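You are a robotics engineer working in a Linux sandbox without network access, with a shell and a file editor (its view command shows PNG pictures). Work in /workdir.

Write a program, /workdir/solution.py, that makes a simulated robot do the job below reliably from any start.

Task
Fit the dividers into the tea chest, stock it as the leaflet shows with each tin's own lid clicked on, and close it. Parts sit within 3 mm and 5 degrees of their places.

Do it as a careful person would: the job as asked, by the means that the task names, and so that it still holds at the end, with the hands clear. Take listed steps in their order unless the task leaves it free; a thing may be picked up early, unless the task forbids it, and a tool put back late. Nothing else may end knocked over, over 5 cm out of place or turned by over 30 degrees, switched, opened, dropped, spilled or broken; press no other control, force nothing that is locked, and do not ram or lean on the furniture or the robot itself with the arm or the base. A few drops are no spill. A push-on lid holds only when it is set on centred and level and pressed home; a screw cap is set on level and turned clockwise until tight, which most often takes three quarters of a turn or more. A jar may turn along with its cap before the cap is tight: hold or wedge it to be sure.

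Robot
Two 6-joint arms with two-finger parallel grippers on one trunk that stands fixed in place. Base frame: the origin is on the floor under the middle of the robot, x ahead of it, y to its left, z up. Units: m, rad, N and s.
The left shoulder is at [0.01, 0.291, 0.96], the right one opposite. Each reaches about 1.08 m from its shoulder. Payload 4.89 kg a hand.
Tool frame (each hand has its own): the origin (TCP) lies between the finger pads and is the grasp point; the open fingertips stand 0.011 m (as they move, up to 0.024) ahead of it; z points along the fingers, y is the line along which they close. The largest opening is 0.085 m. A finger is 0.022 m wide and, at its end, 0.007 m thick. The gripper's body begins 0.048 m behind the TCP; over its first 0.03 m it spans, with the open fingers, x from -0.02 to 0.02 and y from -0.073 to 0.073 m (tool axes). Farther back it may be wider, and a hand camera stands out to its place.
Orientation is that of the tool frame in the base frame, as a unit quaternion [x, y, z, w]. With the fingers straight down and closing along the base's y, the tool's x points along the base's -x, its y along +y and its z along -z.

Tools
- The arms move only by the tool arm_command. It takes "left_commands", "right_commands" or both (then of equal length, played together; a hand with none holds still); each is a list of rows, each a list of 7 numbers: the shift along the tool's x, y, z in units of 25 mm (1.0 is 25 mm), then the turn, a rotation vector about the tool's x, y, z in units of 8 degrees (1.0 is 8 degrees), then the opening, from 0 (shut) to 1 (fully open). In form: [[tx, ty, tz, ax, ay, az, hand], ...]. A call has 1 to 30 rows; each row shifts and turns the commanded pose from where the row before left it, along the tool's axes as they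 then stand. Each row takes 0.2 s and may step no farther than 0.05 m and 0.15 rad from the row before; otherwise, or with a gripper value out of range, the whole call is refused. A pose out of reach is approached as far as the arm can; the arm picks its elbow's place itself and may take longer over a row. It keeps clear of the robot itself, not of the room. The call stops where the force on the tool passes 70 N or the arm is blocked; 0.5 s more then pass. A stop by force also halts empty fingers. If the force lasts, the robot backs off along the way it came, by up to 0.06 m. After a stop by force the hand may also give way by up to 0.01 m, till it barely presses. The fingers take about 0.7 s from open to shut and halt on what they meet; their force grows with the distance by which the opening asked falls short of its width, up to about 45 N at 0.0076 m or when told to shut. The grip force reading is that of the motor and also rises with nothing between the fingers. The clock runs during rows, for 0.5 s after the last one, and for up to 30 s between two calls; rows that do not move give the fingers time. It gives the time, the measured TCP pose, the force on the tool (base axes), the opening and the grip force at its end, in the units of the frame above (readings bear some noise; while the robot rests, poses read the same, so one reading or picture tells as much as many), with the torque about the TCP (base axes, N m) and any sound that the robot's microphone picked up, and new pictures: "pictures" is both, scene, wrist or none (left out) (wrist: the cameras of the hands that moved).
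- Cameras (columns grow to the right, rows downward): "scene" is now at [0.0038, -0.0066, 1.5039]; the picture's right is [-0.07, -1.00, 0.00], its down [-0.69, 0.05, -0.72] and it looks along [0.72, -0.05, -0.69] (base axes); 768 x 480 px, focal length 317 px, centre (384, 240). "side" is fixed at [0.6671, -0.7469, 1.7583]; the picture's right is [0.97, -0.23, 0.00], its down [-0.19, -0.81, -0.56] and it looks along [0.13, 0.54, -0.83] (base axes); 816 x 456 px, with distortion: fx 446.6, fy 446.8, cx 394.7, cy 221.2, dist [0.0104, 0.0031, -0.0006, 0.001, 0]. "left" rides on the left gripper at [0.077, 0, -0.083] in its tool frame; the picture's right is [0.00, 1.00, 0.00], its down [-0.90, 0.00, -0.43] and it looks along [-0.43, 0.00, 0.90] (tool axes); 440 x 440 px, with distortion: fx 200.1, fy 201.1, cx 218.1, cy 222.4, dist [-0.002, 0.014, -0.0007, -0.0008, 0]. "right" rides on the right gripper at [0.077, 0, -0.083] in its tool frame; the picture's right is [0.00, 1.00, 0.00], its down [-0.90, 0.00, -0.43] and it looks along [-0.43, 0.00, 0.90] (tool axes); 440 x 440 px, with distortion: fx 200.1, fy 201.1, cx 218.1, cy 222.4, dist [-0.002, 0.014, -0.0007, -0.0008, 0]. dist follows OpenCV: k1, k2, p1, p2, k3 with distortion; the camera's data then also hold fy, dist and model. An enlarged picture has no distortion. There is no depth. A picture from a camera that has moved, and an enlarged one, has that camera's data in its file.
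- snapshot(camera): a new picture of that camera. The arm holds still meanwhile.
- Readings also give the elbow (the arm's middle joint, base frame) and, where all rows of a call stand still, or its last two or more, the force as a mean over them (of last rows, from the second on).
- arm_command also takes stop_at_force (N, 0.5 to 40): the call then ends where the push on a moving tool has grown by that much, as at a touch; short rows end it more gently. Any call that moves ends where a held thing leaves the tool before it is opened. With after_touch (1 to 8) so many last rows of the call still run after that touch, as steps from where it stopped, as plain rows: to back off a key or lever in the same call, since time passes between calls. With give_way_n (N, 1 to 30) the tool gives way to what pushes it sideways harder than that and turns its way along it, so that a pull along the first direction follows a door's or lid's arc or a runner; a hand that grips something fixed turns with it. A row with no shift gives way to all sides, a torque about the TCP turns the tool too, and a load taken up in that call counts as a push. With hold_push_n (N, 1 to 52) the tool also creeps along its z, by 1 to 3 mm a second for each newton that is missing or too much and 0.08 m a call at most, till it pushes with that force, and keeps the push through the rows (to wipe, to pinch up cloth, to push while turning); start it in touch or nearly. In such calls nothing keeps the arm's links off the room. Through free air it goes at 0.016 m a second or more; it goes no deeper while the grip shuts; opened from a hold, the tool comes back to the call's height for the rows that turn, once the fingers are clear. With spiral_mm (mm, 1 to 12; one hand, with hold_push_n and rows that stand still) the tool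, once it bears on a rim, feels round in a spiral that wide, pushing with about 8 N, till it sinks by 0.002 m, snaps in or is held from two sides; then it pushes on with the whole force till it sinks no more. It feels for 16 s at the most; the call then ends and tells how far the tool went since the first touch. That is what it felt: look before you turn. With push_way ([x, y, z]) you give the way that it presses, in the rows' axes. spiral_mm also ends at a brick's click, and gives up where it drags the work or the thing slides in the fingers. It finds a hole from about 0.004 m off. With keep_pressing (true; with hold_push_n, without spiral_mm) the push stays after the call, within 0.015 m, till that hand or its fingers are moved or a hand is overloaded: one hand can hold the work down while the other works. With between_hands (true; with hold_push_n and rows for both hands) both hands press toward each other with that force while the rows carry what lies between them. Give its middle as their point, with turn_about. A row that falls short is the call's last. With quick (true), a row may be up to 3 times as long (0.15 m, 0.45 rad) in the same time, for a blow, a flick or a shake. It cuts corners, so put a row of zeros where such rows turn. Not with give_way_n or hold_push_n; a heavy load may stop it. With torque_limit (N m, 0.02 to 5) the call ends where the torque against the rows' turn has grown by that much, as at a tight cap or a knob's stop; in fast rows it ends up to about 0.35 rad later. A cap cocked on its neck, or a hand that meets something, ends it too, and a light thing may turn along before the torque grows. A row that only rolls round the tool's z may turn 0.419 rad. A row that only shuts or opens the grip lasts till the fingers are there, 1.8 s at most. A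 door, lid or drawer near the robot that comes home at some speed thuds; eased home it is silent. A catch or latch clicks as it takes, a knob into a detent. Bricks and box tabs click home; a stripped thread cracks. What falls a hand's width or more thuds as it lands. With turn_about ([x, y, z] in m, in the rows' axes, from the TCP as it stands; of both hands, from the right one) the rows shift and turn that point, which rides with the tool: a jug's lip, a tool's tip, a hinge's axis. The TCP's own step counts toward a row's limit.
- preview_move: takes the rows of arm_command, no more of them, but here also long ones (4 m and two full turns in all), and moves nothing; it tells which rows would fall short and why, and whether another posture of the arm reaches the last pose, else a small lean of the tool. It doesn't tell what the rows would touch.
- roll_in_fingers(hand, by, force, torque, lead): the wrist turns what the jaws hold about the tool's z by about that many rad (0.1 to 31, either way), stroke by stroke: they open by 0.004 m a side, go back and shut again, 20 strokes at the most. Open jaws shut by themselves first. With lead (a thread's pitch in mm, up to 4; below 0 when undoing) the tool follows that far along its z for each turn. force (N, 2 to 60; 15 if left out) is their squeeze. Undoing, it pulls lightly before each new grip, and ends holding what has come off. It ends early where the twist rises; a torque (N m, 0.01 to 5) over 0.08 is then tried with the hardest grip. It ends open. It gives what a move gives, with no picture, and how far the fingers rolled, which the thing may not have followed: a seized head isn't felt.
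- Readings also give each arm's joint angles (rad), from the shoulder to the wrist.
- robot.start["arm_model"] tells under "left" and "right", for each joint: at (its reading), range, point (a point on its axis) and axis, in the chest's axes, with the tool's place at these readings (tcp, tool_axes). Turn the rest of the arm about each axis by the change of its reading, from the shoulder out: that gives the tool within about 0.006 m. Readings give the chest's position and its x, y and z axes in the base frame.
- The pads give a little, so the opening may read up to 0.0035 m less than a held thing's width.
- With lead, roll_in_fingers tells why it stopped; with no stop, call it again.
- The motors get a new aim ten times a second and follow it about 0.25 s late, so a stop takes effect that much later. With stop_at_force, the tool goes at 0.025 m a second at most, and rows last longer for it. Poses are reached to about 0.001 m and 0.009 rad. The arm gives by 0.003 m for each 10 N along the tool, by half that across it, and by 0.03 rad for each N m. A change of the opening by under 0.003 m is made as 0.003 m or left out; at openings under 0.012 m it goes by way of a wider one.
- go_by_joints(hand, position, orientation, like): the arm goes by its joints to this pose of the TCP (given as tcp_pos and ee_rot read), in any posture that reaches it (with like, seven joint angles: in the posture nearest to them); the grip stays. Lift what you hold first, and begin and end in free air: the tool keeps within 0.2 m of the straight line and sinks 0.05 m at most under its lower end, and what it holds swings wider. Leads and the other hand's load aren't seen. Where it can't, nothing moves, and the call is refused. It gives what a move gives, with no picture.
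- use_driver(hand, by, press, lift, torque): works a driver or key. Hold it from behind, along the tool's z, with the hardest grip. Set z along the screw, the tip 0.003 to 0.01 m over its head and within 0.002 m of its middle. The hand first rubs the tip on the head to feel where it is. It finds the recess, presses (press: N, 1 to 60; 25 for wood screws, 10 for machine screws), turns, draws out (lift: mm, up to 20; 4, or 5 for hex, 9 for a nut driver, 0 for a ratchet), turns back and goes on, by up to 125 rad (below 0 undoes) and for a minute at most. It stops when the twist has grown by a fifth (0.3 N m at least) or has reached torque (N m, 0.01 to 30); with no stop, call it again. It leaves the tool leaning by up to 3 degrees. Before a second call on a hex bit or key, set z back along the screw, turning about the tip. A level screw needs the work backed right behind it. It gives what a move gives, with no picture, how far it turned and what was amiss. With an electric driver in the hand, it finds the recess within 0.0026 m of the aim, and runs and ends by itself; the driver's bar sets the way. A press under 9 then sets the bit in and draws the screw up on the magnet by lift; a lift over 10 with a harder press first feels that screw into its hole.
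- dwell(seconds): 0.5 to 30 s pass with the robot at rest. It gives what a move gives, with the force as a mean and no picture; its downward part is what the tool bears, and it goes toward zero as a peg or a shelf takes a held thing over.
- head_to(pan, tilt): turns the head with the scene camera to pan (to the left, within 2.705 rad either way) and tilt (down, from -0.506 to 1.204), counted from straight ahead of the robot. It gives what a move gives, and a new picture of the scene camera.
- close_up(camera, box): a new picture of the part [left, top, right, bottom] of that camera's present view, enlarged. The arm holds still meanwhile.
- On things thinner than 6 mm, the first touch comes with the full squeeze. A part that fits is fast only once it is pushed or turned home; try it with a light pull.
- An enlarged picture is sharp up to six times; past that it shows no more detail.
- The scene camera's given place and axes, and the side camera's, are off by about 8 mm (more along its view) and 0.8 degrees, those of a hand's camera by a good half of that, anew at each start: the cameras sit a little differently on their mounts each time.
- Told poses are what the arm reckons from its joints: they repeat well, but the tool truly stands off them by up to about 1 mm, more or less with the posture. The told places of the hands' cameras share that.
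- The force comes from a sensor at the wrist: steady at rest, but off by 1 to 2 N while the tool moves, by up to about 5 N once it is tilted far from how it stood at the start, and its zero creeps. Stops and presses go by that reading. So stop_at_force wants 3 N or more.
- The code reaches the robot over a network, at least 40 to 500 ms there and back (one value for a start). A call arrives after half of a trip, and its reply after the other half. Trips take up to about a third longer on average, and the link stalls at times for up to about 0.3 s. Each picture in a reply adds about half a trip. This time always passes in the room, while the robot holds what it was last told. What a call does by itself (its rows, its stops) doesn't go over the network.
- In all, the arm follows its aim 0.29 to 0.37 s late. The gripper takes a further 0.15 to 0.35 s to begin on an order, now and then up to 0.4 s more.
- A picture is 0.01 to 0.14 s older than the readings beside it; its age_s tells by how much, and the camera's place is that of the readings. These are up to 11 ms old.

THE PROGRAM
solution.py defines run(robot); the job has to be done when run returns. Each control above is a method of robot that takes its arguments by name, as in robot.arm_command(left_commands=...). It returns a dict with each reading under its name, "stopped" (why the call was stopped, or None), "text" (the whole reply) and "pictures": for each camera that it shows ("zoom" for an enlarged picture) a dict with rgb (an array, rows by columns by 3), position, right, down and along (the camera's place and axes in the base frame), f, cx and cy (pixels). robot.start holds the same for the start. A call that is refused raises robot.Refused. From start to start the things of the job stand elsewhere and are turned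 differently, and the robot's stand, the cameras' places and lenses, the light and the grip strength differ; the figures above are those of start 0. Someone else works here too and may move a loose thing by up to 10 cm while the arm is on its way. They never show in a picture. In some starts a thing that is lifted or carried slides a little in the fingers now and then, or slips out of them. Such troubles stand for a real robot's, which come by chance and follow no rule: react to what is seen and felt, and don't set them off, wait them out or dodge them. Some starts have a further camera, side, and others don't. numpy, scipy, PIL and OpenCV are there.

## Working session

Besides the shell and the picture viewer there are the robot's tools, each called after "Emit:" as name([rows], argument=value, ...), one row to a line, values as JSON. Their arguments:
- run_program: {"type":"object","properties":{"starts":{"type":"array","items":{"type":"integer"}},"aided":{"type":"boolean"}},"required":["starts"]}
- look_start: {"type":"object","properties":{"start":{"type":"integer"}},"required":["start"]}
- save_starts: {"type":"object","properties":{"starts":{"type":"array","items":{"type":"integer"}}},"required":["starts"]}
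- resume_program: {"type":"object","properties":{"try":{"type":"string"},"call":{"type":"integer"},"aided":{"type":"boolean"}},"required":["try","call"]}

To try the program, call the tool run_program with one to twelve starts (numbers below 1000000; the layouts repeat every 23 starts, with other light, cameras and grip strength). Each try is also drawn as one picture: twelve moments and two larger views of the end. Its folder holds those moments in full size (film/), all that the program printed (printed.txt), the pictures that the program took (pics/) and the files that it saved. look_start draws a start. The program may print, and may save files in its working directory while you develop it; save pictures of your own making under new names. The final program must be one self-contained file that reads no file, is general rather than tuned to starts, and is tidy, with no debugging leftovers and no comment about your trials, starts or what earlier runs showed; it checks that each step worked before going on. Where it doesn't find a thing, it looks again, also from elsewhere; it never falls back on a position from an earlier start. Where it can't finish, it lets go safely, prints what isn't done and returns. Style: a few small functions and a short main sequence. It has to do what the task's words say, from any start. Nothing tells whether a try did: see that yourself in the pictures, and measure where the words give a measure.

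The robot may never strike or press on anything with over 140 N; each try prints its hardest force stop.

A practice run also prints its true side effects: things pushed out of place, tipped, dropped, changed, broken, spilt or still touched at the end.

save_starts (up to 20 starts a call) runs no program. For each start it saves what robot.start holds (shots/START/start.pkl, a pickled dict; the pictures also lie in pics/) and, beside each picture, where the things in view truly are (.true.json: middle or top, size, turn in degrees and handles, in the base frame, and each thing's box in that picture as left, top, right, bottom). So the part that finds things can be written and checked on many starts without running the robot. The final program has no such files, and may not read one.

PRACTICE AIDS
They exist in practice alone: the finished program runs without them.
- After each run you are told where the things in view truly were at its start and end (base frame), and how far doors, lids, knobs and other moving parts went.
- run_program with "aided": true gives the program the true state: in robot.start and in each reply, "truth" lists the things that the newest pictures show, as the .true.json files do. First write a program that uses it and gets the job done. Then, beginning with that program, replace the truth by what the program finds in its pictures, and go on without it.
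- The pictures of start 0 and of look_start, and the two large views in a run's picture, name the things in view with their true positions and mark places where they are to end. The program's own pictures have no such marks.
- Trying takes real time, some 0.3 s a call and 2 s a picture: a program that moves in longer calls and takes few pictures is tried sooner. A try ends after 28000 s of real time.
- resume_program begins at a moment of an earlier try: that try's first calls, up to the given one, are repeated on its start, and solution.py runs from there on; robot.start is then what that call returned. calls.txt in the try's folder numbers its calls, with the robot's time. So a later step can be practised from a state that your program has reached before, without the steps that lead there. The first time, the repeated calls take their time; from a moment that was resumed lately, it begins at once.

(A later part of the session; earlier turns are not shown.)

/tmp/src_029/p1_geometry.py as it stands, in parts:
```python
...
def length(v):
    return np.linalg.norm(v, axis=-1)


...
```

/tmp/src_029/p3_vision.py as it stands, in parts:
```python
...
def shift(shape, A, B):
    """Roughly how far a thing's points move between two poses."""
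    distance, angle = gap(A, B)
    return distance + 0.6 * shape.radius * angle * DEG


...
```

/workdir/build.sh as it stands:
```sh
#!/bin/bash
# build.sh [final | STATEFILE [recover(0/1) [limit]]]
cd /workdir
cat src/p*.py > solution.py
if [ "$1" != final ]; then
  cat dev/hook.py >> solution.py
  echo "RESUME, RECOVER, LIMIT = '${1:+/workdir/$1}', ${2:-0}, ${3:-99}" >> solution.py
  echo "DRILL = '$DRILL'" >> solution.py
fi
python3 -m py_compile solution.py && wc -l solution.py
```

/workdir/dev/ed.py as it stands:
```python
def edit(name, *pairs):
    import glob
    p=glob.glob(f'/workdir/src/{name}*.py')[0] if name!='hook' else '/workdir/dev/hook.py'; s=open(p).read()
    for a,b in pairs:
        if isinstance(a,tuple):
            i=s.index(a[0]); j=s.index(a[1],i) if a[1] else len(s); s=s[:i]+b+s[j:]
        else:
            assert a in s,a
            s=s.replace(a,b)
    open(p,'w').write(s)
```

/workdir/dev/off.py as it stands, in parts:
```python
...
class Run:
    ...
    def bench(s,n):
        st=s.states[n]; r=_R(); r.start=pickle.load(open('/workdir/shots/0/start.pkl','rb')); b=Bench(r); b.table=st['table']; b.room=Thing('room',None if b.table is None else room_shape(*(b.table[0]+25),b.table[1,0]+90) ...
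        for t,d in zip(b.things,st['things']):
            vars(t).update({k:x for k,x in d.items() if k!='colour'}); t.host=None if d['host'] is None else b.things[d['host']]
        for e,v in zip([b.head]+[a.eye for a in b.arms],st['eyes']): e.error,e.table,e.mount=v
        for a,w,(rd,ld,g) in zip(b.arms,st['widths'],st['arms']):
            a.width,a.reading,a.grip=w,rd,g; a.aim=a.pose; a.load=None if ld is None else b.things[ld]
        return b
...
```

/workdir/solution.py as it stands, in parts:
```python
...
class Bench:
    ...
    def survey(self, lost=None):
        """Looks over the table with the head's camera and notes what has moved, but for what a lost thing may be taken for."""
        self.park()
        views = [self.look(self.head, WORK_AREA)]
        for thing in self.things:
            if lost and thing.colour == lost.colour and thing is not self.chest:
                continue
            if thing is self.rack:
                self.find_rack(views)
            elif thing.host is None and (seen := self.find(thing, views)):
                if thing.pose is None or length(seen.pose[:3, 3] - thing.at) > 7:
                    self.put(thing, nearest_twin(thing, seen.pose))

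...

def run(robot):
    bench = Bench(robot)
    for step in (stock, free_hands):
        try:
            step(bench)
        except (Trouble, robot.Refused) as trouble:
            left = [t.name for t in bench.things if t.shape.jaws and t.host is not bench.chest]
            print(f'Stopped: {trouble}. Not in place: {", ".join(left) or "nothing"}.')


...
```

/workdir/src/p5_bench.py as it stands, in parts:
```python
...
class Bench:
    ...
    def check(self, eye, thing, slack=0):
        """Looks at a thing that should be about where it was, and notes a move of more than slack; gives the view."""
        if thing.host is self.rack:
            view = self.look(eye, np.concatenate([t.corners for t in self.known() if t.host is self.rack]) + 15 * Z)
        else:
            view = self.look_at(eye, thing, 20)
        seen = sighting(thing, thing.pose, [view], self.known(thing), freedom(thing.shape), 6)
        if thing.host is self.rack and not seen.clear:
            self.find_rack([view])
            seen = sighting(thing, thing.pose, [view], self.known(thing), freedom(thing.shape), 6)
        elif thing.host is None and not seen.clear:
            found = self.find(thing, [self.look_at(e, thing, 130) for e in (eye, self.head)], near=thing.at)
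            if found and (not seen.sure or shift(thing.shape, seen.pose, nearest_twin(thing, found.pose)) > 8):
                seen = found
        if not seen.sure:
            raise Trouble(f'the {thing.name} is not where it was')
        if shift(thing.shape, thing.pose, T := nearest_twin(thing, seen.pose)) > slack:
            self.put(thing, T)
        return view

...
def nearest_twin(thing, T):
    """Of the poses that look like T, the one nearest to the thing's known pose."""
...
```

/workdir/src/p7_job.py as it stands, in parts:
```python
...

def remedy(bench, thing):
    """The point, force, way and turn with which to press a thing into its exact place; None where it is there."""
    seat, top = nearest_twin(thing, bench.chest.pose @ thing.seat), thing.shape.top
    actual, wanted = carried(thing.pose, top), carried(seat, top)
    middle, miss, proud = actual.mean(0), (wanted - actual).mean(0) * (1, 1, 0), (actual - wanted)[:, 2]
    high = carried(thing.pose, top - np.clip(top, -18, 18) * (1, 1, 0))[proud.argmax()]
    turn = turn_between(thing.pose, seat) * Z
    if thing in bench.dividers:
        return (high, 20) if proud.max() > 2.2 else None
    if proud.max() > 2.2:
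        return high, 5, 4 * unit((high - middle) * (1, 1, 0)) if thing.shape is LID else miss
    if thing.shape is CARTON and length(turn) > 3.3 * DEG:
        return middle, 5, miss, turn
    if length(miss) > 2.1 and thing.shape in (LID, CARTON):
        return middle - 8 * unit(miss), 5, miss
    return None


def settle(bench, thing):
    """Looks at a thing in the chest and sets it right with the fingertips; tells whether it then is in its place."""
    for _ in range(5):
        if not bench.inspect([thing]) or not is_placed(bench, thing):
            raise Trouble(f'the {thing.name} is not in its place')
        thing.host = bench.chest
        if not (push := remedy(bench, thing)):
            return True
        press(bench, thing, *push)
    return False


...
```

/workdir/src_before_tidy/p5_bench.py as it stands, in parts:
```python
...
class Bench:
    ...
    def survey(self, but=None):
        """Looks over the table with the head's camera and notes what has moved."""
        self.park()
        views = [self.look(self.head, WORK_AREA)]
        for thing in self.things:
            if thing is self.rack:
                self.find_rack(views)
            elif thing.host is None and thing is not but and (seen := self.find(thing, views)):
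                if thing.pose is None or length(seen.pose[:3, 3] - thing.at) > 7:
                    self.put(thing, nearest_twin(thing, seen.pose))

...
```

```bash
cd /workdir && W=170 dev/lg 032_start121 544 571 'zzz' | tail -42; grep -h "see \[[0-9]*\] tea chest \[" runs/03[2]*/log.txt runs/029*/log.txt | awk '{for(i=1;i<=NF;i++) if($i=="moved") if ($(i+1)>3) print}' | cut -c1-140 | head -40
```

```text
544 see [215, 217] blue tin lid [894.4 41.8 62.7 y-83.3 t0.8] moved 0.1 1.8 fill 0.96 edges 0.83 
544 see [215, 217] green tin lid [753.3 137.5 61.4 y11.1 t2.3] moved 0.2 3.0 fill 0.91 edges 0.80 
544 see [215, 217] red tin lid [849.3 74.4 61.4 y83.5 t0.9] moved 0.2 0.6 fill 0.96 edges 0.81 
544 see [215, 217] yellow tin lid [801.1 106.2 61.1 y27.7 t0.9] moved 0.3 1.3 fill 0.99 edges 0.80 
544 see [215, 217] orange carton [879.9 123.0 37.9 y55.5 t0.4] moved 1.7 1.0 fill 0.79 edges 0.89 
544 see [215, 217] teal carton [830.7 155.1 38.0 y56.4 t0.6] moved 0.9 1.1 fill 0.89 edges 0.86 
544 see [215, 217] white carton [927.3 88.5 37.8 y56.8 t0.3] moved 0.3 0.4 fill 0.67 edges 0.90 
544 see [215, 217] purple carton [785.3 185.6 37.8 y-34.1 t0.8] moved 0.7 1.1 fill 0.83 edges 0.86 
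544 remedy -> blue tin lid off [1.5 0.6 0.4] proud 0.8 turn 0.8 ok 
544 remedy -> green tin lid off [-1.7 -0.8 -0.7] proud 0.2 turn 2.2 ok 
544 remedy -> red tin lid off [-0.8 -1.6 -0.8] proud -0.4 turn 0.9 ok 
544 remedy -> yellow tin lid off [-1. -1.3 -1. ] proud -0.7 turn 0.7 ok 
544 remedy -> orange carton off [ 0.9 -1. 0. ] proud 0.2 turn 0.9 ok 
544 remedy -> teal carton off [ 1.5 -0.2 0.2] proud 0.4 turn 0.5 ok 
544 remedy -> white carton off [ 0.1 1.5 -0.1] proud -0.0 turn 0.5 ok 
544 remedy -> purple carton off [-1.5 -0.6 0. ] proud 0.4 turn 0.9 ok 
544 fit tea chest lid cpu 286 pics 220
544 survey 
546 survey -> []
546 take tea chest lid[935.3 447.9 17.0 y103.3]
546 best -> left cost 2.2 t0 open 40 F
549 see [219] tea chest lid [932.3 447.2 17.0 y103.1] moved 3.1 0.2 fill 0.70 edges 0.80 
549 best -> left cost 1.2 t0 open 40 F
551 feel -> short 0.6 err [0.3 0.3 0.5] 0.29 F [0.2, -0.4, 1.4] twist 0.02
552 take -> opening 24.0 force 38.7 grip [0.5 -0.0 26.2 y-105.0 t180.0]
552 set_down tea chest lid
552 onward -> tool [840.0 114.0 113.2 y41.3] drop 0.0 F
554 see [220] tea chest [845.7 110.0 37.0 y146.4] moved 7.1 0.1 fill 0.26 edges 0.83 
556 see [221, 222] tea chest [840.1 113.6 37.0 y146.3] moved 0.5 0.0 fill 0.79 edges 0.75 
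557 see [223] tea chest lid [837.4 114.9 108.5 y-34.2 t0.2] moved 0.1 0.0 fill 0.73 edges 0.69 
557 grip change [0.3 0.5 0.1] turn 0.1 slid 0.9
557 onward -> tool [846.6 110.1 113.3 y41.5 t0.1] drop 0.0 F
558 hover -> F [-0.5, -0.3, -0.7] twist -0.06
559 STOP r10 touch [0.4, -1.3, 1.3] [0.7, 0.9, 1.9]
559 feel -> short 3.7 err [ 0.4 -0.7 3.6] 0.30 F [0.4, -1.3, 1.3] twist -0.09
563 see [224] tea chest [845.7 110.0 37.0 y146.4] moved 0.0 0.0 fill 0.00 edges 0.00 
565 see [225, 226] tea chest [840.3 113.7 37.0 y146.3] moved 6.6 0.1 fill 0.76 edges 0.71 
568 see [228] tea chest [841.0 113.5 37.0 y146.4] moved 0.7 0.0 fill 0.34 edges 0.91 
570 see [229, 230] tea chest [840.5 113.8 37.0 y146.4] moved 0.2 0.0 fill 0.74 edges 0.73 
571 see [227, 231] tea chest lid [846.8 108.7 88.7 y-33.7 t1.3] moved 2.4 1.3 fill 0.73 edges 0.78 
571 remedy -> tea chest lid off [-8.1 0.4 1.7] proud 5.1 turn 1.5 PUSH 
571 press tea chest lid at [107. -49. -3.] force 5 drag [-6.5 4.8 -0. ] 0.0
 328  817.8        see [141] tea chest [738.7 58.0 37.0 yaw 137.4 tilt 0.0] moved 3.8 0.0 fill 0.71 edges 0.65 
 424 1041.0        see [183] tea chest [738.6 57.4 37.0 yaw 137.6 tilt 0.0] moved 3.3 0.2 fill 0.79 edges 0.70 
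 554 1486.2        see [220] tea chest [845.7 110.0 37.0 yaw 146.4 tilt 0.0] moved 7.1 0.1 fill 0.26 edges 0.83 
  65  161.6        see [26] tea chest [833.8 73.3 37.0 yaw -97.4 tilt 0.0] moved 3.8 0.0 fill 0.96 edges 0.67 
 542 1324.1        see [215] tea chest [833.3 74.6 37.0 yaw -96.0 tilt 0.0] moved 3.2 0.1 fill 0.56 edges 0.63 
 420 1040.4        see [205] tea chest [820.4 78.0 37.0 yaw -177.3 tilt 0.0] moved 3.4 0.1 fill 0.77 edges 0.71 
 428 1059.1      see [207] tea chest [821.7 75.2 37.0 yaw -177.3 tilt 0.0] moved 3.1 0.0 fill 0.62 edges 0.68 
 548 1330.2        see [267] tea chest [821.6 78.9 37.0 yaw -177.3 tilt 0.0] moved 4.6 0.1 fill 0.60 edges 0.73 
 320  798.7        see [137] tea chest [853.0 151.6 37.0 yaw -84.7 tilt 0.0] moved 3.1 0.3 fill 0.59 edges 0.60 
```

```bash
cd /workdir && grep -n "remedy" dev/hook.py && python3 - <<'E'
exec(open('/workdir/dev/ed.py').read())
edit('p7',
("def remedy(bench, thing):","def remedy(bench, thing, play=1.8):"),
('''    """The point, force, way and turn with which to press a thing into its exact place; None where it is there."""''',
 '''    """The point, force, way and turn with which to press a thing into its place; None where it is within play of it."""'''),
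("if length(miss) > 2.1 and","if length(miss) > play and"),
("""    for _ in range(5):
        if not bench.inspect""","""    for play in (1.8, 2, 2.2, 2.5, 2.8):
        if not bench.inspect"""),
("(push := remedy(bench, thing))","(push := remedy(bench, thing, play))"))
edit('p5',
("""            if found and (not seen.sure or shift(thing.shape, seen.pose, nearest_twin(thing, found.pose)) > 8):
                seen = found
""","""            apart = shift(thing.shape, seen.pose, nearest_twin(thing, found.pose)) if found else 0
            if found and (not seen.sure or apart > (4 if found.clear else 8)):
                seen = found
"""))
E
W=150 dev/lg 032_start116 160 186 'see .[0-9]+, [0-9]+, [0-9]+.' | tail -32; W=150 dev/lg 032_start123 90 116 'see .[0-9]+, [0-9]+, [0-9]+.' | tail -22
```

```text
71:_wrap(_G, 'remedy', None, _fault)
161 see [73, 74] tea chest [874.2 134.7 37.0 y77.1] moved 0.2 0.1 fill 0.77 edges 0.70 
162 see [71, 75] blue tea tin [827.0 57.4 36.0 y31.0 t0.1] moved 0.9 1.1 fill 0.31 edges 0.96 
162 remedy -> blue tea tin off [0.7 0.3 0.3] proud 0.4 turn 0.2 ok 
162 fit green tea tin cpu 93 pics 78
162 survey 
164 survey -> []
164 take green tea tin[1022.1 -104.7 27.9 y-169.0]
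164 best -> right cost 14.2 t40 open 62 F
167 see [77] green tea tin [1023.7 -105.1 27.9 y-168.9] moved 1.6 0.0 fill -0.71 edges 0.02 
169 see [78, 79] green tea tin [1017.8 -101.4 27.9 y-169.1] moved 5.4 0.1 fill -0.55 edges 0.02 
169 see [78, 79] green tea tin [948.3 -140.8 27.9 y-82.1] moved 3.0 0.2 fill 0.19 edges 0.38 
169 see [78, 79] green tea tin [948.3 -140.8 27.9 y-82.9] moved 3.0 0.6 fill 0.19 edges 0.37 
169 see [78, 79] green tea tin [948.3 -140.8 27.9 y-168.7] moved 2.2 0.6 fill 0.19 edges 0.38 
169 see [78, 79] green tea tin [948.3 -140.8 27.9 y-169.1] moved 2.2 0.1 fill 0.19 edges 0.38 
169 see [78, 79] green tea tin [981.1 -191.6 27.9 y35.0] moved 4.7 0.8 fill -0.18 edges 0.18 
169 see [78, 79] green tea tin [981.1 -191.6 27.9 y24.3] moved 4.7 11.5 fill -0.18 edges 0.18 
169 take TROUBLE the green tea tin is not where it was
169 find_again green tea tin cpu 103 pics 82
169 free_hands 
172 survey 
173 survey -> ['green tea tin']
173 seek green tea tin(array([1022.1, -104.7, 27.9]),)
185 seek -> [948.7 -141.0 27.9 y29.5]
185 take green tea tin[948.7 -141.0 27.9 y29.5]
185 best -> right cost 14.7 t40 open 62 F
91 take short divider 1[691.1 405.9 28.0 y-89.9]
91 best -> left cost 4.6 t0 open 20 F
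94 see [45] short divider 1 [689.6 405.6 28.0 y-90.0] moved 1.6 0.1 fill 0.97 edges 0.69 
94 see [45] rack [672.5 405.5 0.0 y-90.0] moved 1.6 0.1 fill 0.54 edges 0.82 
94 see [45] short divider 1 [689.6 405.6 28.0 y-90.0] moved 0.1 0.0 fill 0.97 edges 0.69 
94 best -> left cost 3.5 t0 open 20 F
96 feel -> short 0.1 err [-0.1 0.1 0. ] 0.26 F [-0.3, 0.6, 0.2] twist 0.08
97 take -> opening 3.8 force 27.1 grip [-28.8 0.0 21.9 y180.0 t180.0]
97 set_down short divider 1
97 onward -> tool [823.3 74.3 51.9 y-2.6] drop 0.0 F
98 STOP r12 the held thing left the tool; the commanded pose is now the meas [-0.4, 0.9, -0.2] [0.4, 0.3, 0.0]
98 hover TROUBLE the short divider 1 slipped out
98 set_down TROUBLE the short divider 1 slipped out
98 find_again short divider 1 cpu 75 pics 48
98 free_hands 
101 survey 
102 survey -> ['short divider 1']
102 seek short divider 1(array([801.5, 194.5, 105.1]),)
114 mark_votes -> [1.06, 0.0]
114 seek -> [769.4 261.3 22.0 y-132.1]
114 take short divider 1[769.4 261.3 22.0 y-132.1]
114 best -> left cost 4.6 t0 open 20 F
```

```bash
cd /workdir && python3 - <<'E'
exec(open('/workdir/dev/ed.py').read())
edit('p5',
('''        """Looks over the table with the head's camera and notes what has moved, but for what a lost thing may be taken for."""''',
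'''        """Looks over the table with the head's camera and notes what has moved.

        Things of a lost thing's colour are left out, since it could be taken for one of them.
        """'''))
edit('p7',
("""def run(robot):
    bench""","""def run(robot):
    \"\"\"Does the job; whatever stops it, the hands let go and what is left is reported.\"\"\"
    bench"""),
("except (Trouble, robot.Refused) as trouble:","except Exception as trouble:"))
E
./build.sh final; python3 -m pyflakes solution.py 2>&1 | head; grep -n "#" solution.py | grep -v -- '-----' | cut -c1-150; grep -n -i "open(\|pickle\|truth\|print(\|sleep" solution.py; awk 'length>130' solution.py | wc -l; tail -28 solution.py; cp solution.py final_candidate_2.py
```

```text
1880 solution.py
python3.13: No module named pyflakes
335:# Colours against the table's, in logarithms: red - green, blue - green, brightness.
723:HAND_BODY = [((-22, 22), (-75, 75), (-90, -48)),      # knuckles
724:             ((-45, 45), (-45, 45), (-200, -80)),     # body
725:             ((40, 102), (-26, 26), (-125, -78)),     # camera
726:             ((-59, -40), (-20, 20), (-127, -79)),    # plug
727:             ((-14, 14), (-55, 55), (-48, -38)),      # slanted links
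992:LID_MARKS = [(-21, 3), (-5, -1), (11, -5), (27, -9)]                    # on the leaflet, step 5
993:CARTON_MARKS = [(107, -8), (123.5, -12), (140, -16), (156, -20)]        # step 6
1847:        print(f'The {lid.name} was pressed home, but not heard to click.')
1880:            print(f'Stopped: {trouble}. Not in place: {", ".join(left) or "nothing"}.')
0
    for thing in things:
        if thing not in seen or remedy(bench, thing):
            fit(bench, thing)


def stock(bench):
    """The job, in the order of the leaflet."""
    prepare(bench)
    (tins, lids), cartons = lay_out(bench)
    for thing in bench.dividers + tins:
        fit(bench, thing)
    for tin, lid in zip(tins, lids):
        close_tin(bench, tin, lid)
    for carton in cartons:
        fit(bench, carton)
    review(bench, lids + cartons)
    fit(bench, bench.cover)


def run(robot):
    """Does the job; whatever stops it, the hands let go and what is left is reported."""
    bench = Bench(robot)
    for step in (stock, free_hands):
        try:
            step(bench)
        except Exception as trouble:
            left = [t.name for t in bench.things if t.shape.jaws and t.host is not bench.chest]
            print(f'Stopped: {trouble}. Not in place: {", ".join(left) or "nothing"}.')
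```

Emit:
run_program(starts=[147,148,172,150,151,152,153,177,155,156,157,158])

```text
start 147: the program ran to its end; ended at 1401 s after 552 calls; force stops 0; side effects: none; picture: runs/033_start147/film.png
truly, at the start (base frame, m): tea chest middle [0.887, 0.08, 0.777], turned -91.0 degrees; long divider middle [0.784, 0.365, 0.768], turned -89.0 degrees; short divider middle [0.683, 0.363, 0.768], turned -89.0 degrees; short divider middle [0.716, 0.364, 0.768], turned -89.0 degrees; short divider middle [0.75, 0.364, 0.768], turned -89.0 degrees; red tea tin middle [0.842, -0.157, 0.768], turned 105.0 degrees; green tea tin middle [0.735, 0.074, 0.768], turned 132.0 degrees; blue tea tin middle [0.973, -0.398, 0.768], turned 56.0 degrees; yellow tea tin middle [0.767, -0.387, 0.768], turned -90.0 degrees; teal tea bag carton middle [0.676, -0.056, 0.77], turned 162.0 degrees; white tea bag carton middle [1.032, -0.128, 0.77], turned 156.0 degrees; purple tea bag carton middle [0.731, -0.245, 0.77], turned -88.0 degrees; orange tea bag carton middle [0.718, -0.473, 0.77], turned 132.0 degrees; tea chest lid middle [1.007, 0.424, 0.757], turned -176.0 degrees; red tin lid middle [0.937, -0.285, 0.745], turned 165.0 degrees; green tin lid middle [1.034, -0.236, 0.745], turned 45.0 degrees
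truly, at the end (base frame, m): tea chest middle [0.886, 0.081, 0.777], turned -91.0 degrees; long divider middle [0.887, 0.081, 0.77], turned -91.0 degrees; short divider middle [0.885, 0.024, 0.77], turned -1.0 degrees; short divider middle [0.886, 0.081, 0.77], turned -1.0 degrees; short divider middle [0.888, 0.139, 0.77], turned -1.0 degrees; red tea tin middle [0.917, 0.109, 0.776], turned 175.0 degrees; green tea tin middle [0.915, -0.006, 0.776], turned 92.0 degrees; blue tea tin middle [0.918, 0.166, 0.776], turned 100.0 degrees; yellow tea tin middle [0.915, 0.051, 0.776], turned -81.0 degrees; teal tea bag carton middle [0.857, 0.053, 0.778], turned 179.0 degrees; white tea bag carton middle [0.859, 0.17, 0.778], turned 179.0 degrees; purple tea bag carton middle [0.855, -0.005, 0.778], turned -92.0 degrees; orange tea bag carton middle [0.856, 0.112, 0.778], turned 88.0 degrees; tea chest lid middle [0.887, 0.082, 0.826], turned 89.0 degrees; red tin lid middle [0.917, 0.109, 0.802], turned 180.0 degrees; green tin lid middle [0.915, -0.006, 0.802], turned 82.0 degrees

start 148: the program ran to its end; ended at 1508 s after 589 calls; force stops 0; side effects: none; picture: runs/033_start148/film.png
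truly, at the start (base frame, m): tea chest middle [0.851, 0.101, 0.777], turned -104.0 degrees; long divider middle [0.725, 0.413, 0.768], turned -99.0 degrees; short divider middle [0.624, 0.429, 0.768], turned -99.0 degrees; short divider middle [0.658, 0.423, 0.768], turned -99.0 degrees; short divider middle [0.691, 0.418, 0.768], turned -99.0 degrees; red tea tin middle [1.081, -0.267, 0.768], turned -118.0 degrees; green tea tin middle [0.619, -0.29, 0.768], turned -90.0 degrees; blue tea tin middle [0.664, -0.188, 0.768], turned 110.0 degrees; yellow tea tin middle [0.68, -0.369, 0.768], turned -95.0 degrees; teal tea bag carton middle [0.797, -0.121, 0.77], turned -68.0 degrees; white tea bag carton middle [0.666, 0.121, 0.77], turned -33.0 degrees; purple tea bag carton middle [0.782, -0.414, 0.77], turned -69.0 degrees; orange tea bag carton middle [0.86, -0.348, 0.77], turned 16.0 degrees; tea chest lid middle [1.02, 0.383, 0.757], turned -4.0 degrees; red tin lid middle [0.988, -0.333, 0.745], turned -120.0 degrees; green tin lid middle [0.709, -0.006, 0.745], turned -14.0 degrees
truly, at the end (base frame, m): tea chest middle [0.853, 0.101, 0.777], turned -104.0 degrees; long divider middle [0.853, 0.1, 0.77], turned -104.0 degrees; short divider middle [0.839, 0.044, 0.77], turned 166.0 degrees; short divider middle [0.853, 0.1, 0.77], turned 166.0 degrees; short divider middle [0.868, 0.157, 0.77], turned 166.0 degrees; red tea tin middle [0.887, 0.121, 0.776], turned -125.0 degrees; green tea tin middle [0.861, 0.01, 0.776], turned -143.0 degrees; blue tea tin middle [0.901, 0.178, 0.776], turned 134.0 degrees; yellow tea tin middle [0.873, 0.065, 0.776], turned -115.0 degrees; teal tea bag carton middle [0.818, 0.079, 0.778], turned -102.0 degrees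; white tea bag carton middle [0.847, 0.191, 0.778], turned -14.0 degrees; purple tea bag carton middle [0.804, 0.023, 0.778], turned -105.0 degrees; orange tea bag carton middle [0.831, 0.136, 0.778], turned -14.0 degrees; tea chest lid middle [0.853, 0.101, 0.826], turned 76.0 degrees; red tin lid middle [0.887, 0.121, 0.802], turned -96.0 degrees; green tin lid middle [0.861, 0.01, 0.802], turned -69.0 degrees

start 172: the program ran to its end; ended at 1224 s after 533 calls; force stops 0; side effects: none; picture: runs/033_start172/film.png
truly, at the start (base frame, m): tea chest middle [0.744, 0.072, 0.777], turned -152.0 degrees; long divider middle [0.732, 0.32, 0.768], turned -76.0 degrees; short divider middle [0.633, 0.296, 0.768], turned -76.0 degrees; short divider middle [0.666, 0.304, 0.768], turned -76.0 degrees; short divider middle [0.699, 0.312, 0.768], turned -76.0 degrees; red tea tin middle [0.856, -0.134, 0.768], turned 100.0 degrees; green tea tin middle [0.954, -0.423, 0.768], turned 1.0 degrees; blue tea tin middle [0.74, -0.141, 0.768], turned -91.0 degrees; yellow tea tin middle [0.794, -0.333, 0.768], turned -12.0 degrees; teal tea bag carton middle [0.643, -0.121, 0.77], turned 60.0 degrees; white tea bag carton middle [0.7, -0.277, 0.77], turned -21.0 degrees; purple tea bag carton middle [0.673, -0.36, 0.77], turned -37.0 degrees; orange tea bag carton middle [0.669, -0.453, 0.77], turned 20.0 degrees; tea chest lid middle [0.851, 0.395, 0.757], turned -89.0 degrees; red tin lid middle [0.823, -0.248, 0.745], turned 105.0 degrees; green tin lid middle [0.936, 0.064, 0.745], turned 80.0 degrees
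truly, at the end (base frame, m): tea chest middle [0.745, 0.067, 0.777], turned -152.0 degrees; long divider middle [0.745, 0.067, 0.77], turned -152.0 degrees; short divider middle [0.694, 0.04, 0.77], turned -62.0 degrees; short divider middle [0.745, 0.067, 0.77], turned -62.0 degrees; short divider middle [0.796, 0.095, 0.77], turned -61.0 degrees; red tea tin middle [0.786, 0.056, 0.776], turned 69.0 degrees; green tea tin middle [0.683, 0.001, 0.776], turned -114.0 degrees; blue tea tin middle [0.837, 0.083, 0.776], turned -101.0 degrees; yellow tea tin middle [0.735, 0.029, 0.776], turned -42.0 degrees; teal tea bag carton middle [0.707, 0.08, 0.778], turned 29.0 degrees; white tea bag carton middle [0.809, 0.134, 0.778], turned 28.0 degrees; purple tea bag carton middle [0.656, 0.052, 0.778], turned -62.0 degrees; orange tea bag carton middle [0.757, 0.108, 0.778], turned -62.0 degrees; tea chest lid middle [0.745, 0.067, 0.826], turned -152.0 degrees; red tin lid middle [0.786, 0.056, 0.802], turned 73.0 degrees; green tin lid middle [0.683, 0.001, 0.802], turned 162.0 degrees

start 150: the program ran to its end; ended at 1422 s after 623 calls; force stops 0; side effects: none; picture: runs/033_start150/film.png
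truly, at the start (base frame, m): tea chest middle [0.743, 0.104, 0.777], turned -179.0 degrees; long divider middle [0.758, 0.35, 0.768], turned -97.0 degrees; short divider middle [0.657, 0.363, 0.768], turned -97.0 degrees; short divider middle [0.69, 0.359, 0.768], turned -97.0 degrees; short divider middle [0.724, 0.354, 0.768], turned -97.0 degrees; red tea tin middle [0.7, 0.244, 0.768], turned -89.0 degrees; green tea tin middle [0.63, -0.376, 0.768], turned 109.0 degrees; blue tea tin middle [0.75, -0.027, 0.768], turned 58.0 degrees; yellow tea tin middle [0.892, -0.346, 0.768], turned -81.0 degrees; teal tea bag carton middle [0.671, -0.155, 0.77], turned -144.0 degrees; white tea bag carton middle [0.633, -0.29, 0.77], turned -172.0 degrees; purple tea bag carton middle [0.728, -0.349, 0.77], turned -73.0 degrees; orange tea bag carton middle [0.855, -0.414, 0.77], turned -93.0 degrees; tea chest lid middle [0.878, 0.412, 0.757], turned -92.0 degrees; red tin lid middle [0.872, -0.075, 0.745], turned -134.0 degrees; green tin lid middle [0.967, -0.263, 0.745], turned -93.0 degrees
truly, at the end (base frame, m): tea chest middle [0.746, 0.108, 0.777], turned -179.0 degrees; long divider middle [0.746, 0.107, 0.77], turned -179.0 degrees; short divider middle [0.688, 0.106, 0.77], turned -89.0 degrees; short divider middle [0.746, 0.107, 0.77], turned -90.0 degrees; short divider middle [0.804, 0.108, 0.77], turned -90.0 degrees; red tea tin middle [0.775, 0.079, 0.776], turned -20.0 degrees; green tea tin middle [0.66, 0.077, 0.776], turned -157.0 degrees; blue tea tin middle [0.832, 0.081, 0.776], turned 16.0 degrees; yellow tea tin middle [0.719, 0.078, 0.776], turned -28.0 degrees; teal tea bag carton middle [0.717, 0.136, 0.778], turned -90.0 degrees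; white tea bag carton middle [0.833, 0.138, 0.778], turned 180.0 degrees; purple tea bag carton middle [0.66, 0.136, 0.778], turned -90.0 degrees; orange tea bag carton middle [0.775, 0.136, 0.778], turned -180.0 degrees; tea chest lid middle [0.747, 0.108, 0.826], turned -179.0 degrees; red tin lid middle [0.775, 0.079, 0.802], turned -16.0 degrees; green tin lid middle [0.66, 0.077, 0.802], turned -46.0 degrees

start 151: the program ran to its end; ended at 687 s after 299 calls; force stops 0; side effects: none; picture: runs/033_start151/film.png
truly, at the start (base frame, m): tea chest middle [0.801, 0.043, 0.777], turned -93.0 degrees; long divider middle [0.758, 0.38, 0.768], turned -94.0 degrees; short divider middle [0.656, 0.387, 0.768], turned -94.0 degrees; short divider middle [0.69, 0.384, 0.768], turned -94.0 degrees; short divider middle [0.724, 0.382, 0.768], turned -94.0 degrees; red tea tin middle [0.976, -0.168, 0.768], turned 57.0 degrees; green tea tin middle [0.733, -0.137, 0.768], turned -129.0 degrees; blue tea tin middle [0.635, -0.137, 0.768], turned -20.0 degrees; yellow tea tin middle [0.872, -0.234, 0.768], turned 61.0 degrees; teal tea bag carton middle [0.659, 0.159, 0.77], turned -62.0 degrees; white tea bag carton middle [0.663, -0.048, 0.77], turned 162.0 degrees; purple tea bag carton middle [0.962, -0.273, 0.77], turned -59.0 degrees; orange tea bag carton middle [0.655, -0.304, 0.77], turned -82.0 degrees; tea chest lid middle [0.894, 0.331, 0.757], turned -90.0 degrees; red tin lid middle [0.989, -0.457, 0.745], turned -33.0 degrees; green tin lid middle [0.873, -0.151, 0.745], turned -128.0 degrees
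truly, at the end (base frame, m): tea chest middle [0.803, 0.056, 0.777], turned -93.0 degrees; long divider middle [0.77, -0.245, 0.762], turned 75.0 degrees; short divider middle [0.656, 0.387, 0.768], turned -94.0 degrees; short divider middle [0.69, 0.384, 0.768], turned -94.0 degrees; short divider middle [0.724, 0.382, 0.768], turned -94.0 degrees; red tea tin middle [0.976, -0.168, 0.768], turned 57.0 degrees; green tea tin middle [0.733, -0.137, 0.768], turned -129.0 degrees; blue tea tin middle [0.635, -0.137, 0.768], turned -20.0 degrees; yellow tea tin middle [0.872, -0.234, 0.768], turned 61.0 degrees; teal tea bag carton middle [0.659, 0.159, 0.77], turned -62.0 degrees; white tea bag carton middle [0.663, -0.048, 0.77], turned 162.0 degrees; purple tea bag carton middle [0.962, -0.273, 0.77], turned -59.0 degrees; orange tea bag carton middle [0.655, -0.304, 0.77], turned -82.0 degrees; tea chest lid middle [0.894, 0.331, 0.757], turned -90.0 degrees; red tin lid middle [0.989, -0.457, 0.745], turned -33.0 degrees; green tin lid middle [0.873, -0.151, 0.745], turned -128.0 degrees
Stopped: the long divider could not be fitted. Not in place: tea chest lid, long divider, short divider 1, short divider 2, short divider 3, white tea bag carton, orange tea bag carton, teal tea bag carton, purple tea bag carton, red tea tin, yellow tea tin, green tea tin, blue tea tin, red tin lid, yellow tin lid, green tin lid, blue tin lid.

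start 152: the program ran to its end; ended at 1301 s after 546 calls; force stops 0; side effects: none; picture: runs/033_start152/film.png
truly, at the start (base frame, m): tea chest middle [0.858, 0.15, 0.777], turned -86.0 degrees; long divider middle [0.79, 0.409, 0.768], turned -125.0 degrees; short divider middle [0.706, 0.467, 0.768], turned -125.0 degrees; short divider middle [0.734, 0.448, 0.768], turned -125.0 degrees; short divider middle [0.762, 0.428, 0.768], turned -125.0 degrees; red tea tin middle [0.898, -0.23, 0.768], turned 170.0 degrees; green tea tin middle [1.027, 0.14, 0.768], turned -108.0 degrees; blue tea tin middle [0.966, -0.331, 0.768], turned 81.0 degrees; yellow tea tin middle [0.665, -0.372, 0.768], turned -171.0 degrees; teal tea bag carton middle [0.686, -0.039, 0.77], turned 142.0 degrees; white tea bag carton middle [0.728, 0.072, 0.77], turned 79.0 degrees; purple tea bag carton middle [0.709, -0.22, 0.77], turned 7.0 degrees; orange tea bag carton middle [0.953, -0.132, 0.77], turned 56.0 degrees; tea chest lid middle [0.965, 0.501, 0.757], turned -88.0 degrees; red tin lid middle [0.785, -0.301, 0.745], turned -99.0 degrees; green tin lid middle [1.043, -0.041, 0.745], turned 123.0 degrees
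truly, at the end (base frame, m): tea chest middle [0.86, 0.151, 0.777], turned -85.0 degrees; long divider middle [0.86, 0.151, 0.77], turned -85.0 degrees; short divider middle [0.866, 0.093, 0.77], turned -175.0 degrees; short divider middle [0.861, 0.151, 0.77], turned -175.0 degrees; short divider middle [0.856, 0.209, 0.77], turned -175.0 degrees; red tea tin middle [0.886, 0.182, 0.776], turned -158.0 degrees; green tea tin middle [0.896, 0.068, 0.776], turned -162.0 degrees; blue tea tin middle [0.882, 0.239, 0.776], turned 130.0 degrees; yellow tea tin middle [0.892, 0.123, 0.776], turned -149.0 degrees; teal tea bag carton middle [0.834, 0.119, 0.778], turned -175.0 degrees; white tea bag carton middle [0.825, 0.236, 0.778], turned 95.0 degrees; purple tea bag carton middle [0.838, 0.062, 0.778], turned 5.0 degrees; orange tea bag carton middle [0.829, 0.177, 0.778], turned 95.0 degrees; tea chest lid middle [0.861, 0.15, 0.826], turned -86.0 degrees; red tin lid middle [0.886, 0.182, 0.802], turned -68.0 degrees; green tin lid middle [0.896, 0.068, 0.802], turned 164.0 degrees

start 153: the program ran to its end; ended at 1365 s after 568 calls; force stops 0; side effects: none; picture: runs/033_start153/film.png
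truly, at the start (base frame, m): tea chest middle [0.831, 0.102, 0.777], turned 39.0 degrees; long divider middle [0.743, 0.383, 0.768], turned -91.0 degrees; short divider middle [0.641, 0.386, 0.768], turned -91.0 degrees; short divider middle [0.675, 0.385, 0.768], turned -91.0 degrees; short divider middle [0.709, 0.384, 0.768], turned -91.0 degrees; red tea tin middle [1.019, -0.25, 0.768], turned 44.0 degrees; green tea tin middle [0.643, 0.016, 0.768], turned 64.0 degrees; blue tea tin middle [0.959, -0.163, 0.768], turned -78.0 degrees; yellow tea tin middle [0.851, -0.366, 0.768], turned -54.0 degrees; teal tea bag carton middle [0.931, -0.246, 0.77], turned -166.0 degrees; white tea bag carton middle [0.636, -0.253, 0.77], turned -146.0 degrees; purple tea bag carton middle [0.642, -0.367, 0.77], turned -18.0 degrees; orange tea bag carton middle [0.719, -0.387, 0.77], turned 109.0 degrees; tea chest lid middle [0.911, 0.482, 0.757], turned 172.0 degrees; red tin lid middle [0.848, -0.162, 0.745], turned -142.0 degrees; green tin lid middle [0.828, -0.279, 0.745], turned 151.0 degrees
truly, at the end (base frame, m): tea chest middle [0.832, 0.103, 0.777], turned 40.0 degrees; long divider middle [0.832, 0.103, 0.77], turned -140.0 degrees; short divider middle [0.876, 0.14, 0.77], turned -50.0 degrees; short divider middle [0.832, 0.103, 0.77], turned -50.0 degrees; short divider middle [0.787, 0.067, 0.77], turned 130.0 degrees; red tea tin middle [0.792, 0.106, 0.776], turned 12.0 degrees; green tea tin middle [0.881, 0.18, 0.776], turned 151.0 degrees; blue tea tin middle [0.748, 0.069, 0.776], turned 51.0 degrees; yellow tea tin middle [0.836, 0.143, 0.776], turned -73.0 degrees; teal tea bag carton middle [0.872, 0.098, 0.778], turned -140.0 degrees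; white tea bag carton middle [0.782, 0.024, 0.778], turned -141.0 degrees; purple tea bag carton middle [0.916, 0.137, 0.778], turned -50.0 degrees; orange tea bag carton middle [0.829, 0.062, 0.778], turned 40.0 degrees; tea chest lid middle [0.832, 0.102, 0.826], turned -140.0 degrees; red tin lid middle [0.792, 0.106, 0.802], turned -170.0 degrees; green tin lid middle [0.881, 0.18, 0.802], turned 101.0 degrees

start 177: the program ran to its end; ended at 1529 s after 647 calls; force stops 0; side effects: none; picture: runs/033_start177/film.png
truly, at the start (base frame, m): tea chest middle [0.874, 0.218, 0.777], turned -98.0 degrees; long divider middle [0.822, 0.534, 0.768], turned -103.0 degrees; short divider middle [0.723, 0.557, 0.768], turned -103.0 degrees; short divider middle [0.756, 0.549, 0.768], turned -103.0 degrees; short divider middle [0.789, 0.542, 0.768], turned -103.0 degrees; red tea tin middle [0.882, 0.039, 0.768], turned -2.0 degrees; green tea tin middle [0.756, -0.282, 0.768], turned -118.0 degrees; blue tea tin middle [0.896, -0.181, 0.768], turned 146.0 degrees; yellow tea tin middle [0.839, -0.099, 0.768], turned 23.0 degrees; teal tea bag carton middle [0.709, 0.292, 0.77], turned 10.0 degrees; white tea bag carton middle [0.729, 0.179, 0.77], turned 3.0 degrees; purple tea bag carton middle [1.013, 0.003, 0.77], turned -170.0 degrees; orange tea bag carton middle [0.793, -0.009, 0.77], turned 137.0 degrees; tea chest lid middle [0.964, 0.517, 0.757], turned -97.0 degrees; red tin lid middle [0.693, 0.057, 0.745], turned 23.0 degrees; green tin lid middle [1.011, 0.261, 0.745], turned -159.0 degrees
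truly, at the end (base frame, m): tea chest middle [0.872, 0.219, 0.777], turned -97.0 degrees; long divider middle [0.872, 0.219, 0.77], turned -98.0 degrees; short divider middle [0.865, 0.161, 0.77], turned 173.0 degrees; short divider middle [0.873, 0.219, 0.77], turned 173.0 degrees; short divider middle [0.88, 0.277, 0.77], turned 173.0 degrees; red tea tin middle [0.904, 0.244, 0.776], turned 21.0 degrees; green tea tin middle [0.89, 0.129, 0.776], turned -116.0 degrees; blue tea tin middle [0.913, 0.3, 0.776], turned -133.0 degrees; yellow tea tin middle [0.897, 0.185, 0.776], turned 78.0 degrees; teal tea bag carton middle [0.84, 0.194, 0.778], turned -6.0 degrees; white tea bag carton middle [0.856, 0.309, 0.778], turned -6.0 degrees; purple tea bag carton middle [0.831, 0.136, 0.778], turned 173.0 degrees; orange tea bag carton middle [0.847, 0.251, 0.778], turned 173.0 degrees; tea chest lid middle [0.871, 0.218, 0.826], turned -98.0 degrees; red tin lid middle [0.904, 0.244, 0.802], turned 38.0 degrees; green tin lid middle [0.89, 0.129, 0.802], turned 165.0 degrees

start 155: the program ran to its end; ended at 1377 s after 564 calls; force stops 0; side effects: none; picture: runs/033_start155/film.png
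truly, at the start (base frame, m): tea chest middle [0.818, 0.164, 0.777], turned -93.0 degrees; long divider middle [0.756, 0.452, 0.768], turned -75.0 degrees; short divider middle [0.658, 0.425, 0.768], turned -75.0 degrees; short divider middle [0.691, 0.434, 0.768], turned -75.0 degrees; short divider middle [0.723, 0.443, 0.768], turned -75.0 degrees; red tea tin middle [0.801, -0.269, 0.768], turned 17.0 degrees; green tea tin middle [0.891, -0.19, 0.768], turned -132.0 degrees; blue tea tin middle [0.742, -0.192, 0.768], turned -112.0 degrees; yellow tea tin middle [0.883, -0.071, 0.768], turned -120.0 degrees; teal tea bag carton middle [0.685, -0.022, 0.77], turned 77.0 degrees; white tea bag carton middle [0.686, 0.165, 0.77], turned -16.0 degrees; purple tea bag carton middle [0.649, -0.189, 0.77], turned -94.0 degrees; orange tea bag carton middle [0.691, -0.101, 0.77], turned 71.0 degrees; tea chest lid middle [0.956, 0.452, 0.757], turned -83.0 degrees; red tin lid middle [0.707, -0.375, 0.745], turned -141.0 degrees; green tin lid middle [0.949, 0.148, 0.745], turned 125.0 degrees
truly, at the end (base frame, m): tea chest middle [0.826, 0.097, 0.777], turned -93.0 degrees; long divider middle [0.826, 0.097, 0.77], turned -93.0 degrees; short divider middle [0.822, 0.039, 0.77], turned -3.0 degrees; short divider middle [0.826, 0.097, 0.77], turned -3.0 degrees; short divider middle [0.828, 0.155, 0.77], turned -2.0 degrees; red tea tin middle [0.857, 0.123, 0.776], turned 39.0 degrees; green tea tin middle [0.85, 0.009, 0.776], turned -178.0 degrees; blue tea tin middle [0.86, 0.181, 0.776], turned -60.0 degrees; yellow tea tin middle [0.854, 0.067, 0.776], turned -56.0 degrees; teal tea bag carton middle [0.796, 0.07, 0.778], turned 87.0 degrees; white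 tea bag carton middle [0.801, 0.185, 0.778], turned -3.0 degrees; purple tea bag carton middle [0.791, 0.012, 0.778], turned -93.0 degrees; orange tea bag carton middle [0.797, 0.128, 0.778], turned -2.0 degrees; tea chest lid middle [0.825, 0.097, 0.826], turned -93.0 degrees; red tin lid middle [0.857, 0.123, 0.802], turned -134.0 degrees; green tin lid middle [0.85, 0.009, 0.802], turned 89.0 degrees

start 156: the program ran to its end; ended at 1299 s after 550 calls; force stops 0; side effects: none; picture: runs/033_start156/film.png
truly, at the start (base frame, m): tea chest middle [0.837, 0.1, 0.777], turned -85.0 degrees; long divider middle [0.729, 0.414, 0.768], turned -86.0 degrees; short divider middle [0.627, 0.407, 0.768], turned -86.0 degrees; short divider middle [0.661, 0.41, 0.768], turned -86.0 degrees; short divider middle [0.695, 0.412, 0.768], turned -86.0 degrees; red tea tin middle [0.645, -0.025, 0.768], turned 152.0 degrees; green tea tin middle [0.868, -0.102, 0.768], turned 24.0 degrees; blue tea tin middle [0.631, -0.179, 0.768], turned -71.0 degrees; yellow tea tin middle [0.944, -0.429, 0.768], turned -180.0 degrees; teal tea bag carton middle [0.968, 0.108, 0.77], turned 91.0 degrees; white tea bag carton middle [0.793, -0.353, 0.77], turned 41.0 degrees; purple tea bag carton middle [0.649, 0.157, 0.77], turned -86.0 degrees; orange tea bag carton middle [0.702, -0.358, 0.77], turned -154.0 degrees; tea chest lid middle [1.01, 0.477, 0.757], turned -117.0 degrees; red tin lid middle [1.049, -0.222, 0.745], turned 174.0 degrees; green tin lid middle [0.765, -0.095, 0.745], turned 123.0 degrees
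truly, at the end (base frame, m): tea chest middle [0.839, 0.099, 0.777], turned -85.0 degrees; long divider middle [0.839, 0.099, 0.77], turned -85.0 degrees; short divider middle [0.843, 0.041, 0.77], turned 4.0 degrees; short divider middle [0.839, 0.099, 0.77], turned 5.0 degrees; short divider middle [0.834, 0.157, 0.77], turned 5.0 degrees; red tea tin middle [0.865, 0.129, 0.776], turned 127.0 degrees; green tea tin middle [0.874, 0.014, 0.776], turned -7.0 degrees; blue tea tin middle [0.859, 0.187, 0.776], turned -29.0 degrees; yellow tea tin middle [0.869, 0.072, 0.776], turned -138.0 degrees; teal tea bag carton middle [0.813, 0.068, 0.778], turned 94.0 degrees; white tea bag carton middle [0.803, 0.183, 0.778], turned 4.0 degrees; purple tea bag carton middle [0.817, 0.01, 0.778], turned -87.0 degrees; orange tea bag carton middle [0.808, 0.126, 0.778], turned -176.0 degrees; tea chest lid middle [0.838, 0.099, 0.826], turned -85.0 degrees; red tin lid middle [0.865, 0.129, 0.802], turned -175.0 degrees; green tin lid middle [0.874, 0.014, 0.802], turned 70.0 degrees

start 157: the program ran to its end; ended at 1408 s after 615 calls; force stops 0; side effects: none; picture: runs/033_start157/film.png
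truly, at the start (base frame, m): tea chest middle [0.846, 0.07, 0.777], turned 18.0 degrees; long divider middle [0.739, 0.366, 0.768], turned -101.0 degrees; short divider middle [0.639, 0.385, 0.768], turned -101.0 degrees; short divider middle [0.672, 0.378, 0.768], turned -101.0 degrees; short divider middle [0.706, 0.372, 0.768], turned -101.0 degrees; red tea tin middle [0.647, 0.209, 0.768], turned 164.0 degrees; green tea tin middle [0.785, -0.312, 0.768], turned -157.0 degrees; blue tea tin middle [0.639, -0.273, 0.768], turned 79.0 degrees; yellow tea tin middle [0.852, -0.101, 0.768], turned -161.0 degrees; teal tea bag carton middle [0.642, -0.014, 0.77], turned 6.0 degrees; white tea bag carton middle [0.77, -0.111, 0.77], turned 54.0 degrees; purple tea bag carton middle [0.852, -0.225, 0.77], turned -147.0 degrees; orange tea bag carton middle [0.742, -0.425, 0.77], turned -76.0 degrees; tea chest lid middle [1.023, 0.465, 0.757], turned -40.0 degrees; red tin lid middle [1.095, -0.188, 0.745], turned -70.0 degrees; green tin lid middle [0.681, -0.134, 0.745], turned -1.0 degrees
truly, at the end (base frame, m): tea chest middle [0.847, 0.074, 0.777], turned 18.0 degrees; long divider middle [0.847, 0.074, 0.77], turned -162.0 degrees; short divider middle [0.903, 0.092, 0.77], turned -72.0 degrees; short divider middle [0.848, 0.074, 0.77], turned -72.0 degrees; short divider middle [0.793, 0.056, 0.77], turned -72.0 degrees; red tea tin middle [0.811, 0.093, 0.776], turned 126.0 degrees; green tea tin middle [0.922, 0.127, 0.776], turned -43.0 degrees; blue tea tin middle [0.756, 0.076, 0.776], turned 55.0 degrees; yellow tea tin middle [0.866, 0.11, 0.776], turned 164.0 degrees; teal tea bag carton middle [0.884, 0.055, 0.778], turned -72.0 degrees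; white tea bag carton middle [0.773, 0.02, 0.778], turned 18.0 degrees; purple tea bag carton middle [0.939, 0.074, 0.778], turned -162.0 degrees; orange tea bag carton middle [0.83, 0.038, 0.778], turned -162.0 degrees; tea chest lid middle [0.848, 0.075, 0.826], turned 18.0 degrees; red tin lid middle [0.811, 0.093, 0.802], turned -25.0 degrees; green tin lid middle [0.922, 0.127, 0.802], turned 53.0 degrees

start 158: the program ran to its end; ended at 1447 s after 662 calls; force stops 0; side effects: none; picture: runs/033_start158/film.png
truly, at the start (base frame, m): tea chest middle [0.808, 0.148, 0.777], turned -91.0 degrees; long divider middle [0.767, 0.444, 0.768], turned -100.0 degrees; short divider middle [0.666, 0.461, 0.768], turned -100.0 degrees; short divider middle [0.7, 0.455, 0.768], turned -100.0 degrees; short divider middle [0.733, 0.45, 0.768], turned -100.0 degrees; red tea tin middle [0.978, 0.112, 0.768], turned 13.0 degrees; green tea tin middle [0.897, -0.293, 0.768], turned 76.0 degrees; blue tea tin middle [1.047, -0.238, 0.768], turned -104.0 degrees; yellow tea tin middle [0.96, -0.127, 0.768], turned -104.0 degrees; teal tea bag carton middle [0.679, -0.11, 0.77], turned 152.0 degrees; white tea bag carton middle [0.644, 0.264, 0.77], turned 180.0 degrees; purple tea bag carton middle [0.679, -0.253, 0.77], turned -169.0 degrees; orange tea bag carton middle [0.766, -0.214, 0.77], turned 66.0 degrees; tea chest lid middle [0.905, 0.49, 0.757], turned -103.0 degrees; red tin lid middle [0.882, -0.138, 0.745], turned -100.0 degrees; green tin lid middle [0.904, -0.046, 0.745], turned 31.0 degrees
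truly, at the end (base frame, m): tea chest middle [0.812, 0.148, 0.777], turned -91.0 degrees; long divider middle [0.812, 0.149, 0.77], turned -91.0 degrees; short divider middle [0.811, 0.091, 0.77], turned 179.0 degrees; short divider middle [0.811, 0.148, 0.77], turned 179.0 degrees; short divider middle [0.813, 0.206, 0.77], turned 179.0 degrees; red tea tin middle [0.841, 0.176, 0.776], turned 58.0 degrees; green tea tin middle [0.84, 0.06, 0.776], turned 93.0 degrees; blue tea tin middle [0.842, 0.234, 0.776], turned -58.0 degrees; yellow tea tin middle [0.84, 0.118, 0.776], turned -72.0 degrees; teal tea bag carton middle [0.783, 0.12, 0.778], turned 179.0 degrees; white tea bag carton middle [0.785, 0.236, 0.778], turned 179.0 degrees; purple tea bag carton middle [0.783, 0.061, 0.778], turned 179.0 degrees; orange tea bag carton middle [0.781, 0.177, 0.778], turned 89.0 degrees; tea chest lid middle [0.812, 0.148, 0.826], turned -91.0 degrees; red tin lid middle [0.841, 0.176, 0.802], turned -76.0 degrees; green tin lid middle [0.84, 0.06, 0.802], turned 49.0 degrees
```

```bash
cd /workdir; for d in runs/033_*; do echo "== $d $(wc -l < $d/calls.txt) $(cat $d/printed.txt)"; done; head -5 runs/033_start147/calls.txt | cut -c1-200; grep -il snap runs/033_*/calls.txt | wc -l
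```

```text
== runs/033_start147 552 
== runs/033_start148 589 
== runs/033_start150 623 
== runs/033_start151 299 Stopped: the long divider could not be fitted. Not in place: tea chest lid, long divider, short divider 1, short divider 2, short divider 3, white tea bag carton, orange tea bag carton, teal tea bag carton, purple tea bag carton, red tea tin, yellow tea tin, green tea tin, blue tea tin, red tin lid, yellow tin lid, green tin lid, blue tin lid.
== runs/033_start152 546 
== runs/033_start153 568 
== runs/033_start155 564 
== runs/033_start156 550 
== runs/033_start157 615 
== runs/033_start158 662 
== runs/033_start172 533 
== runs/033_start177 647 
1 3.3 s arm_command
2 6.0 s arm_command
3 7.3 s head_to
4 7.7 s close_up
5 8.1 s close_up
0
```

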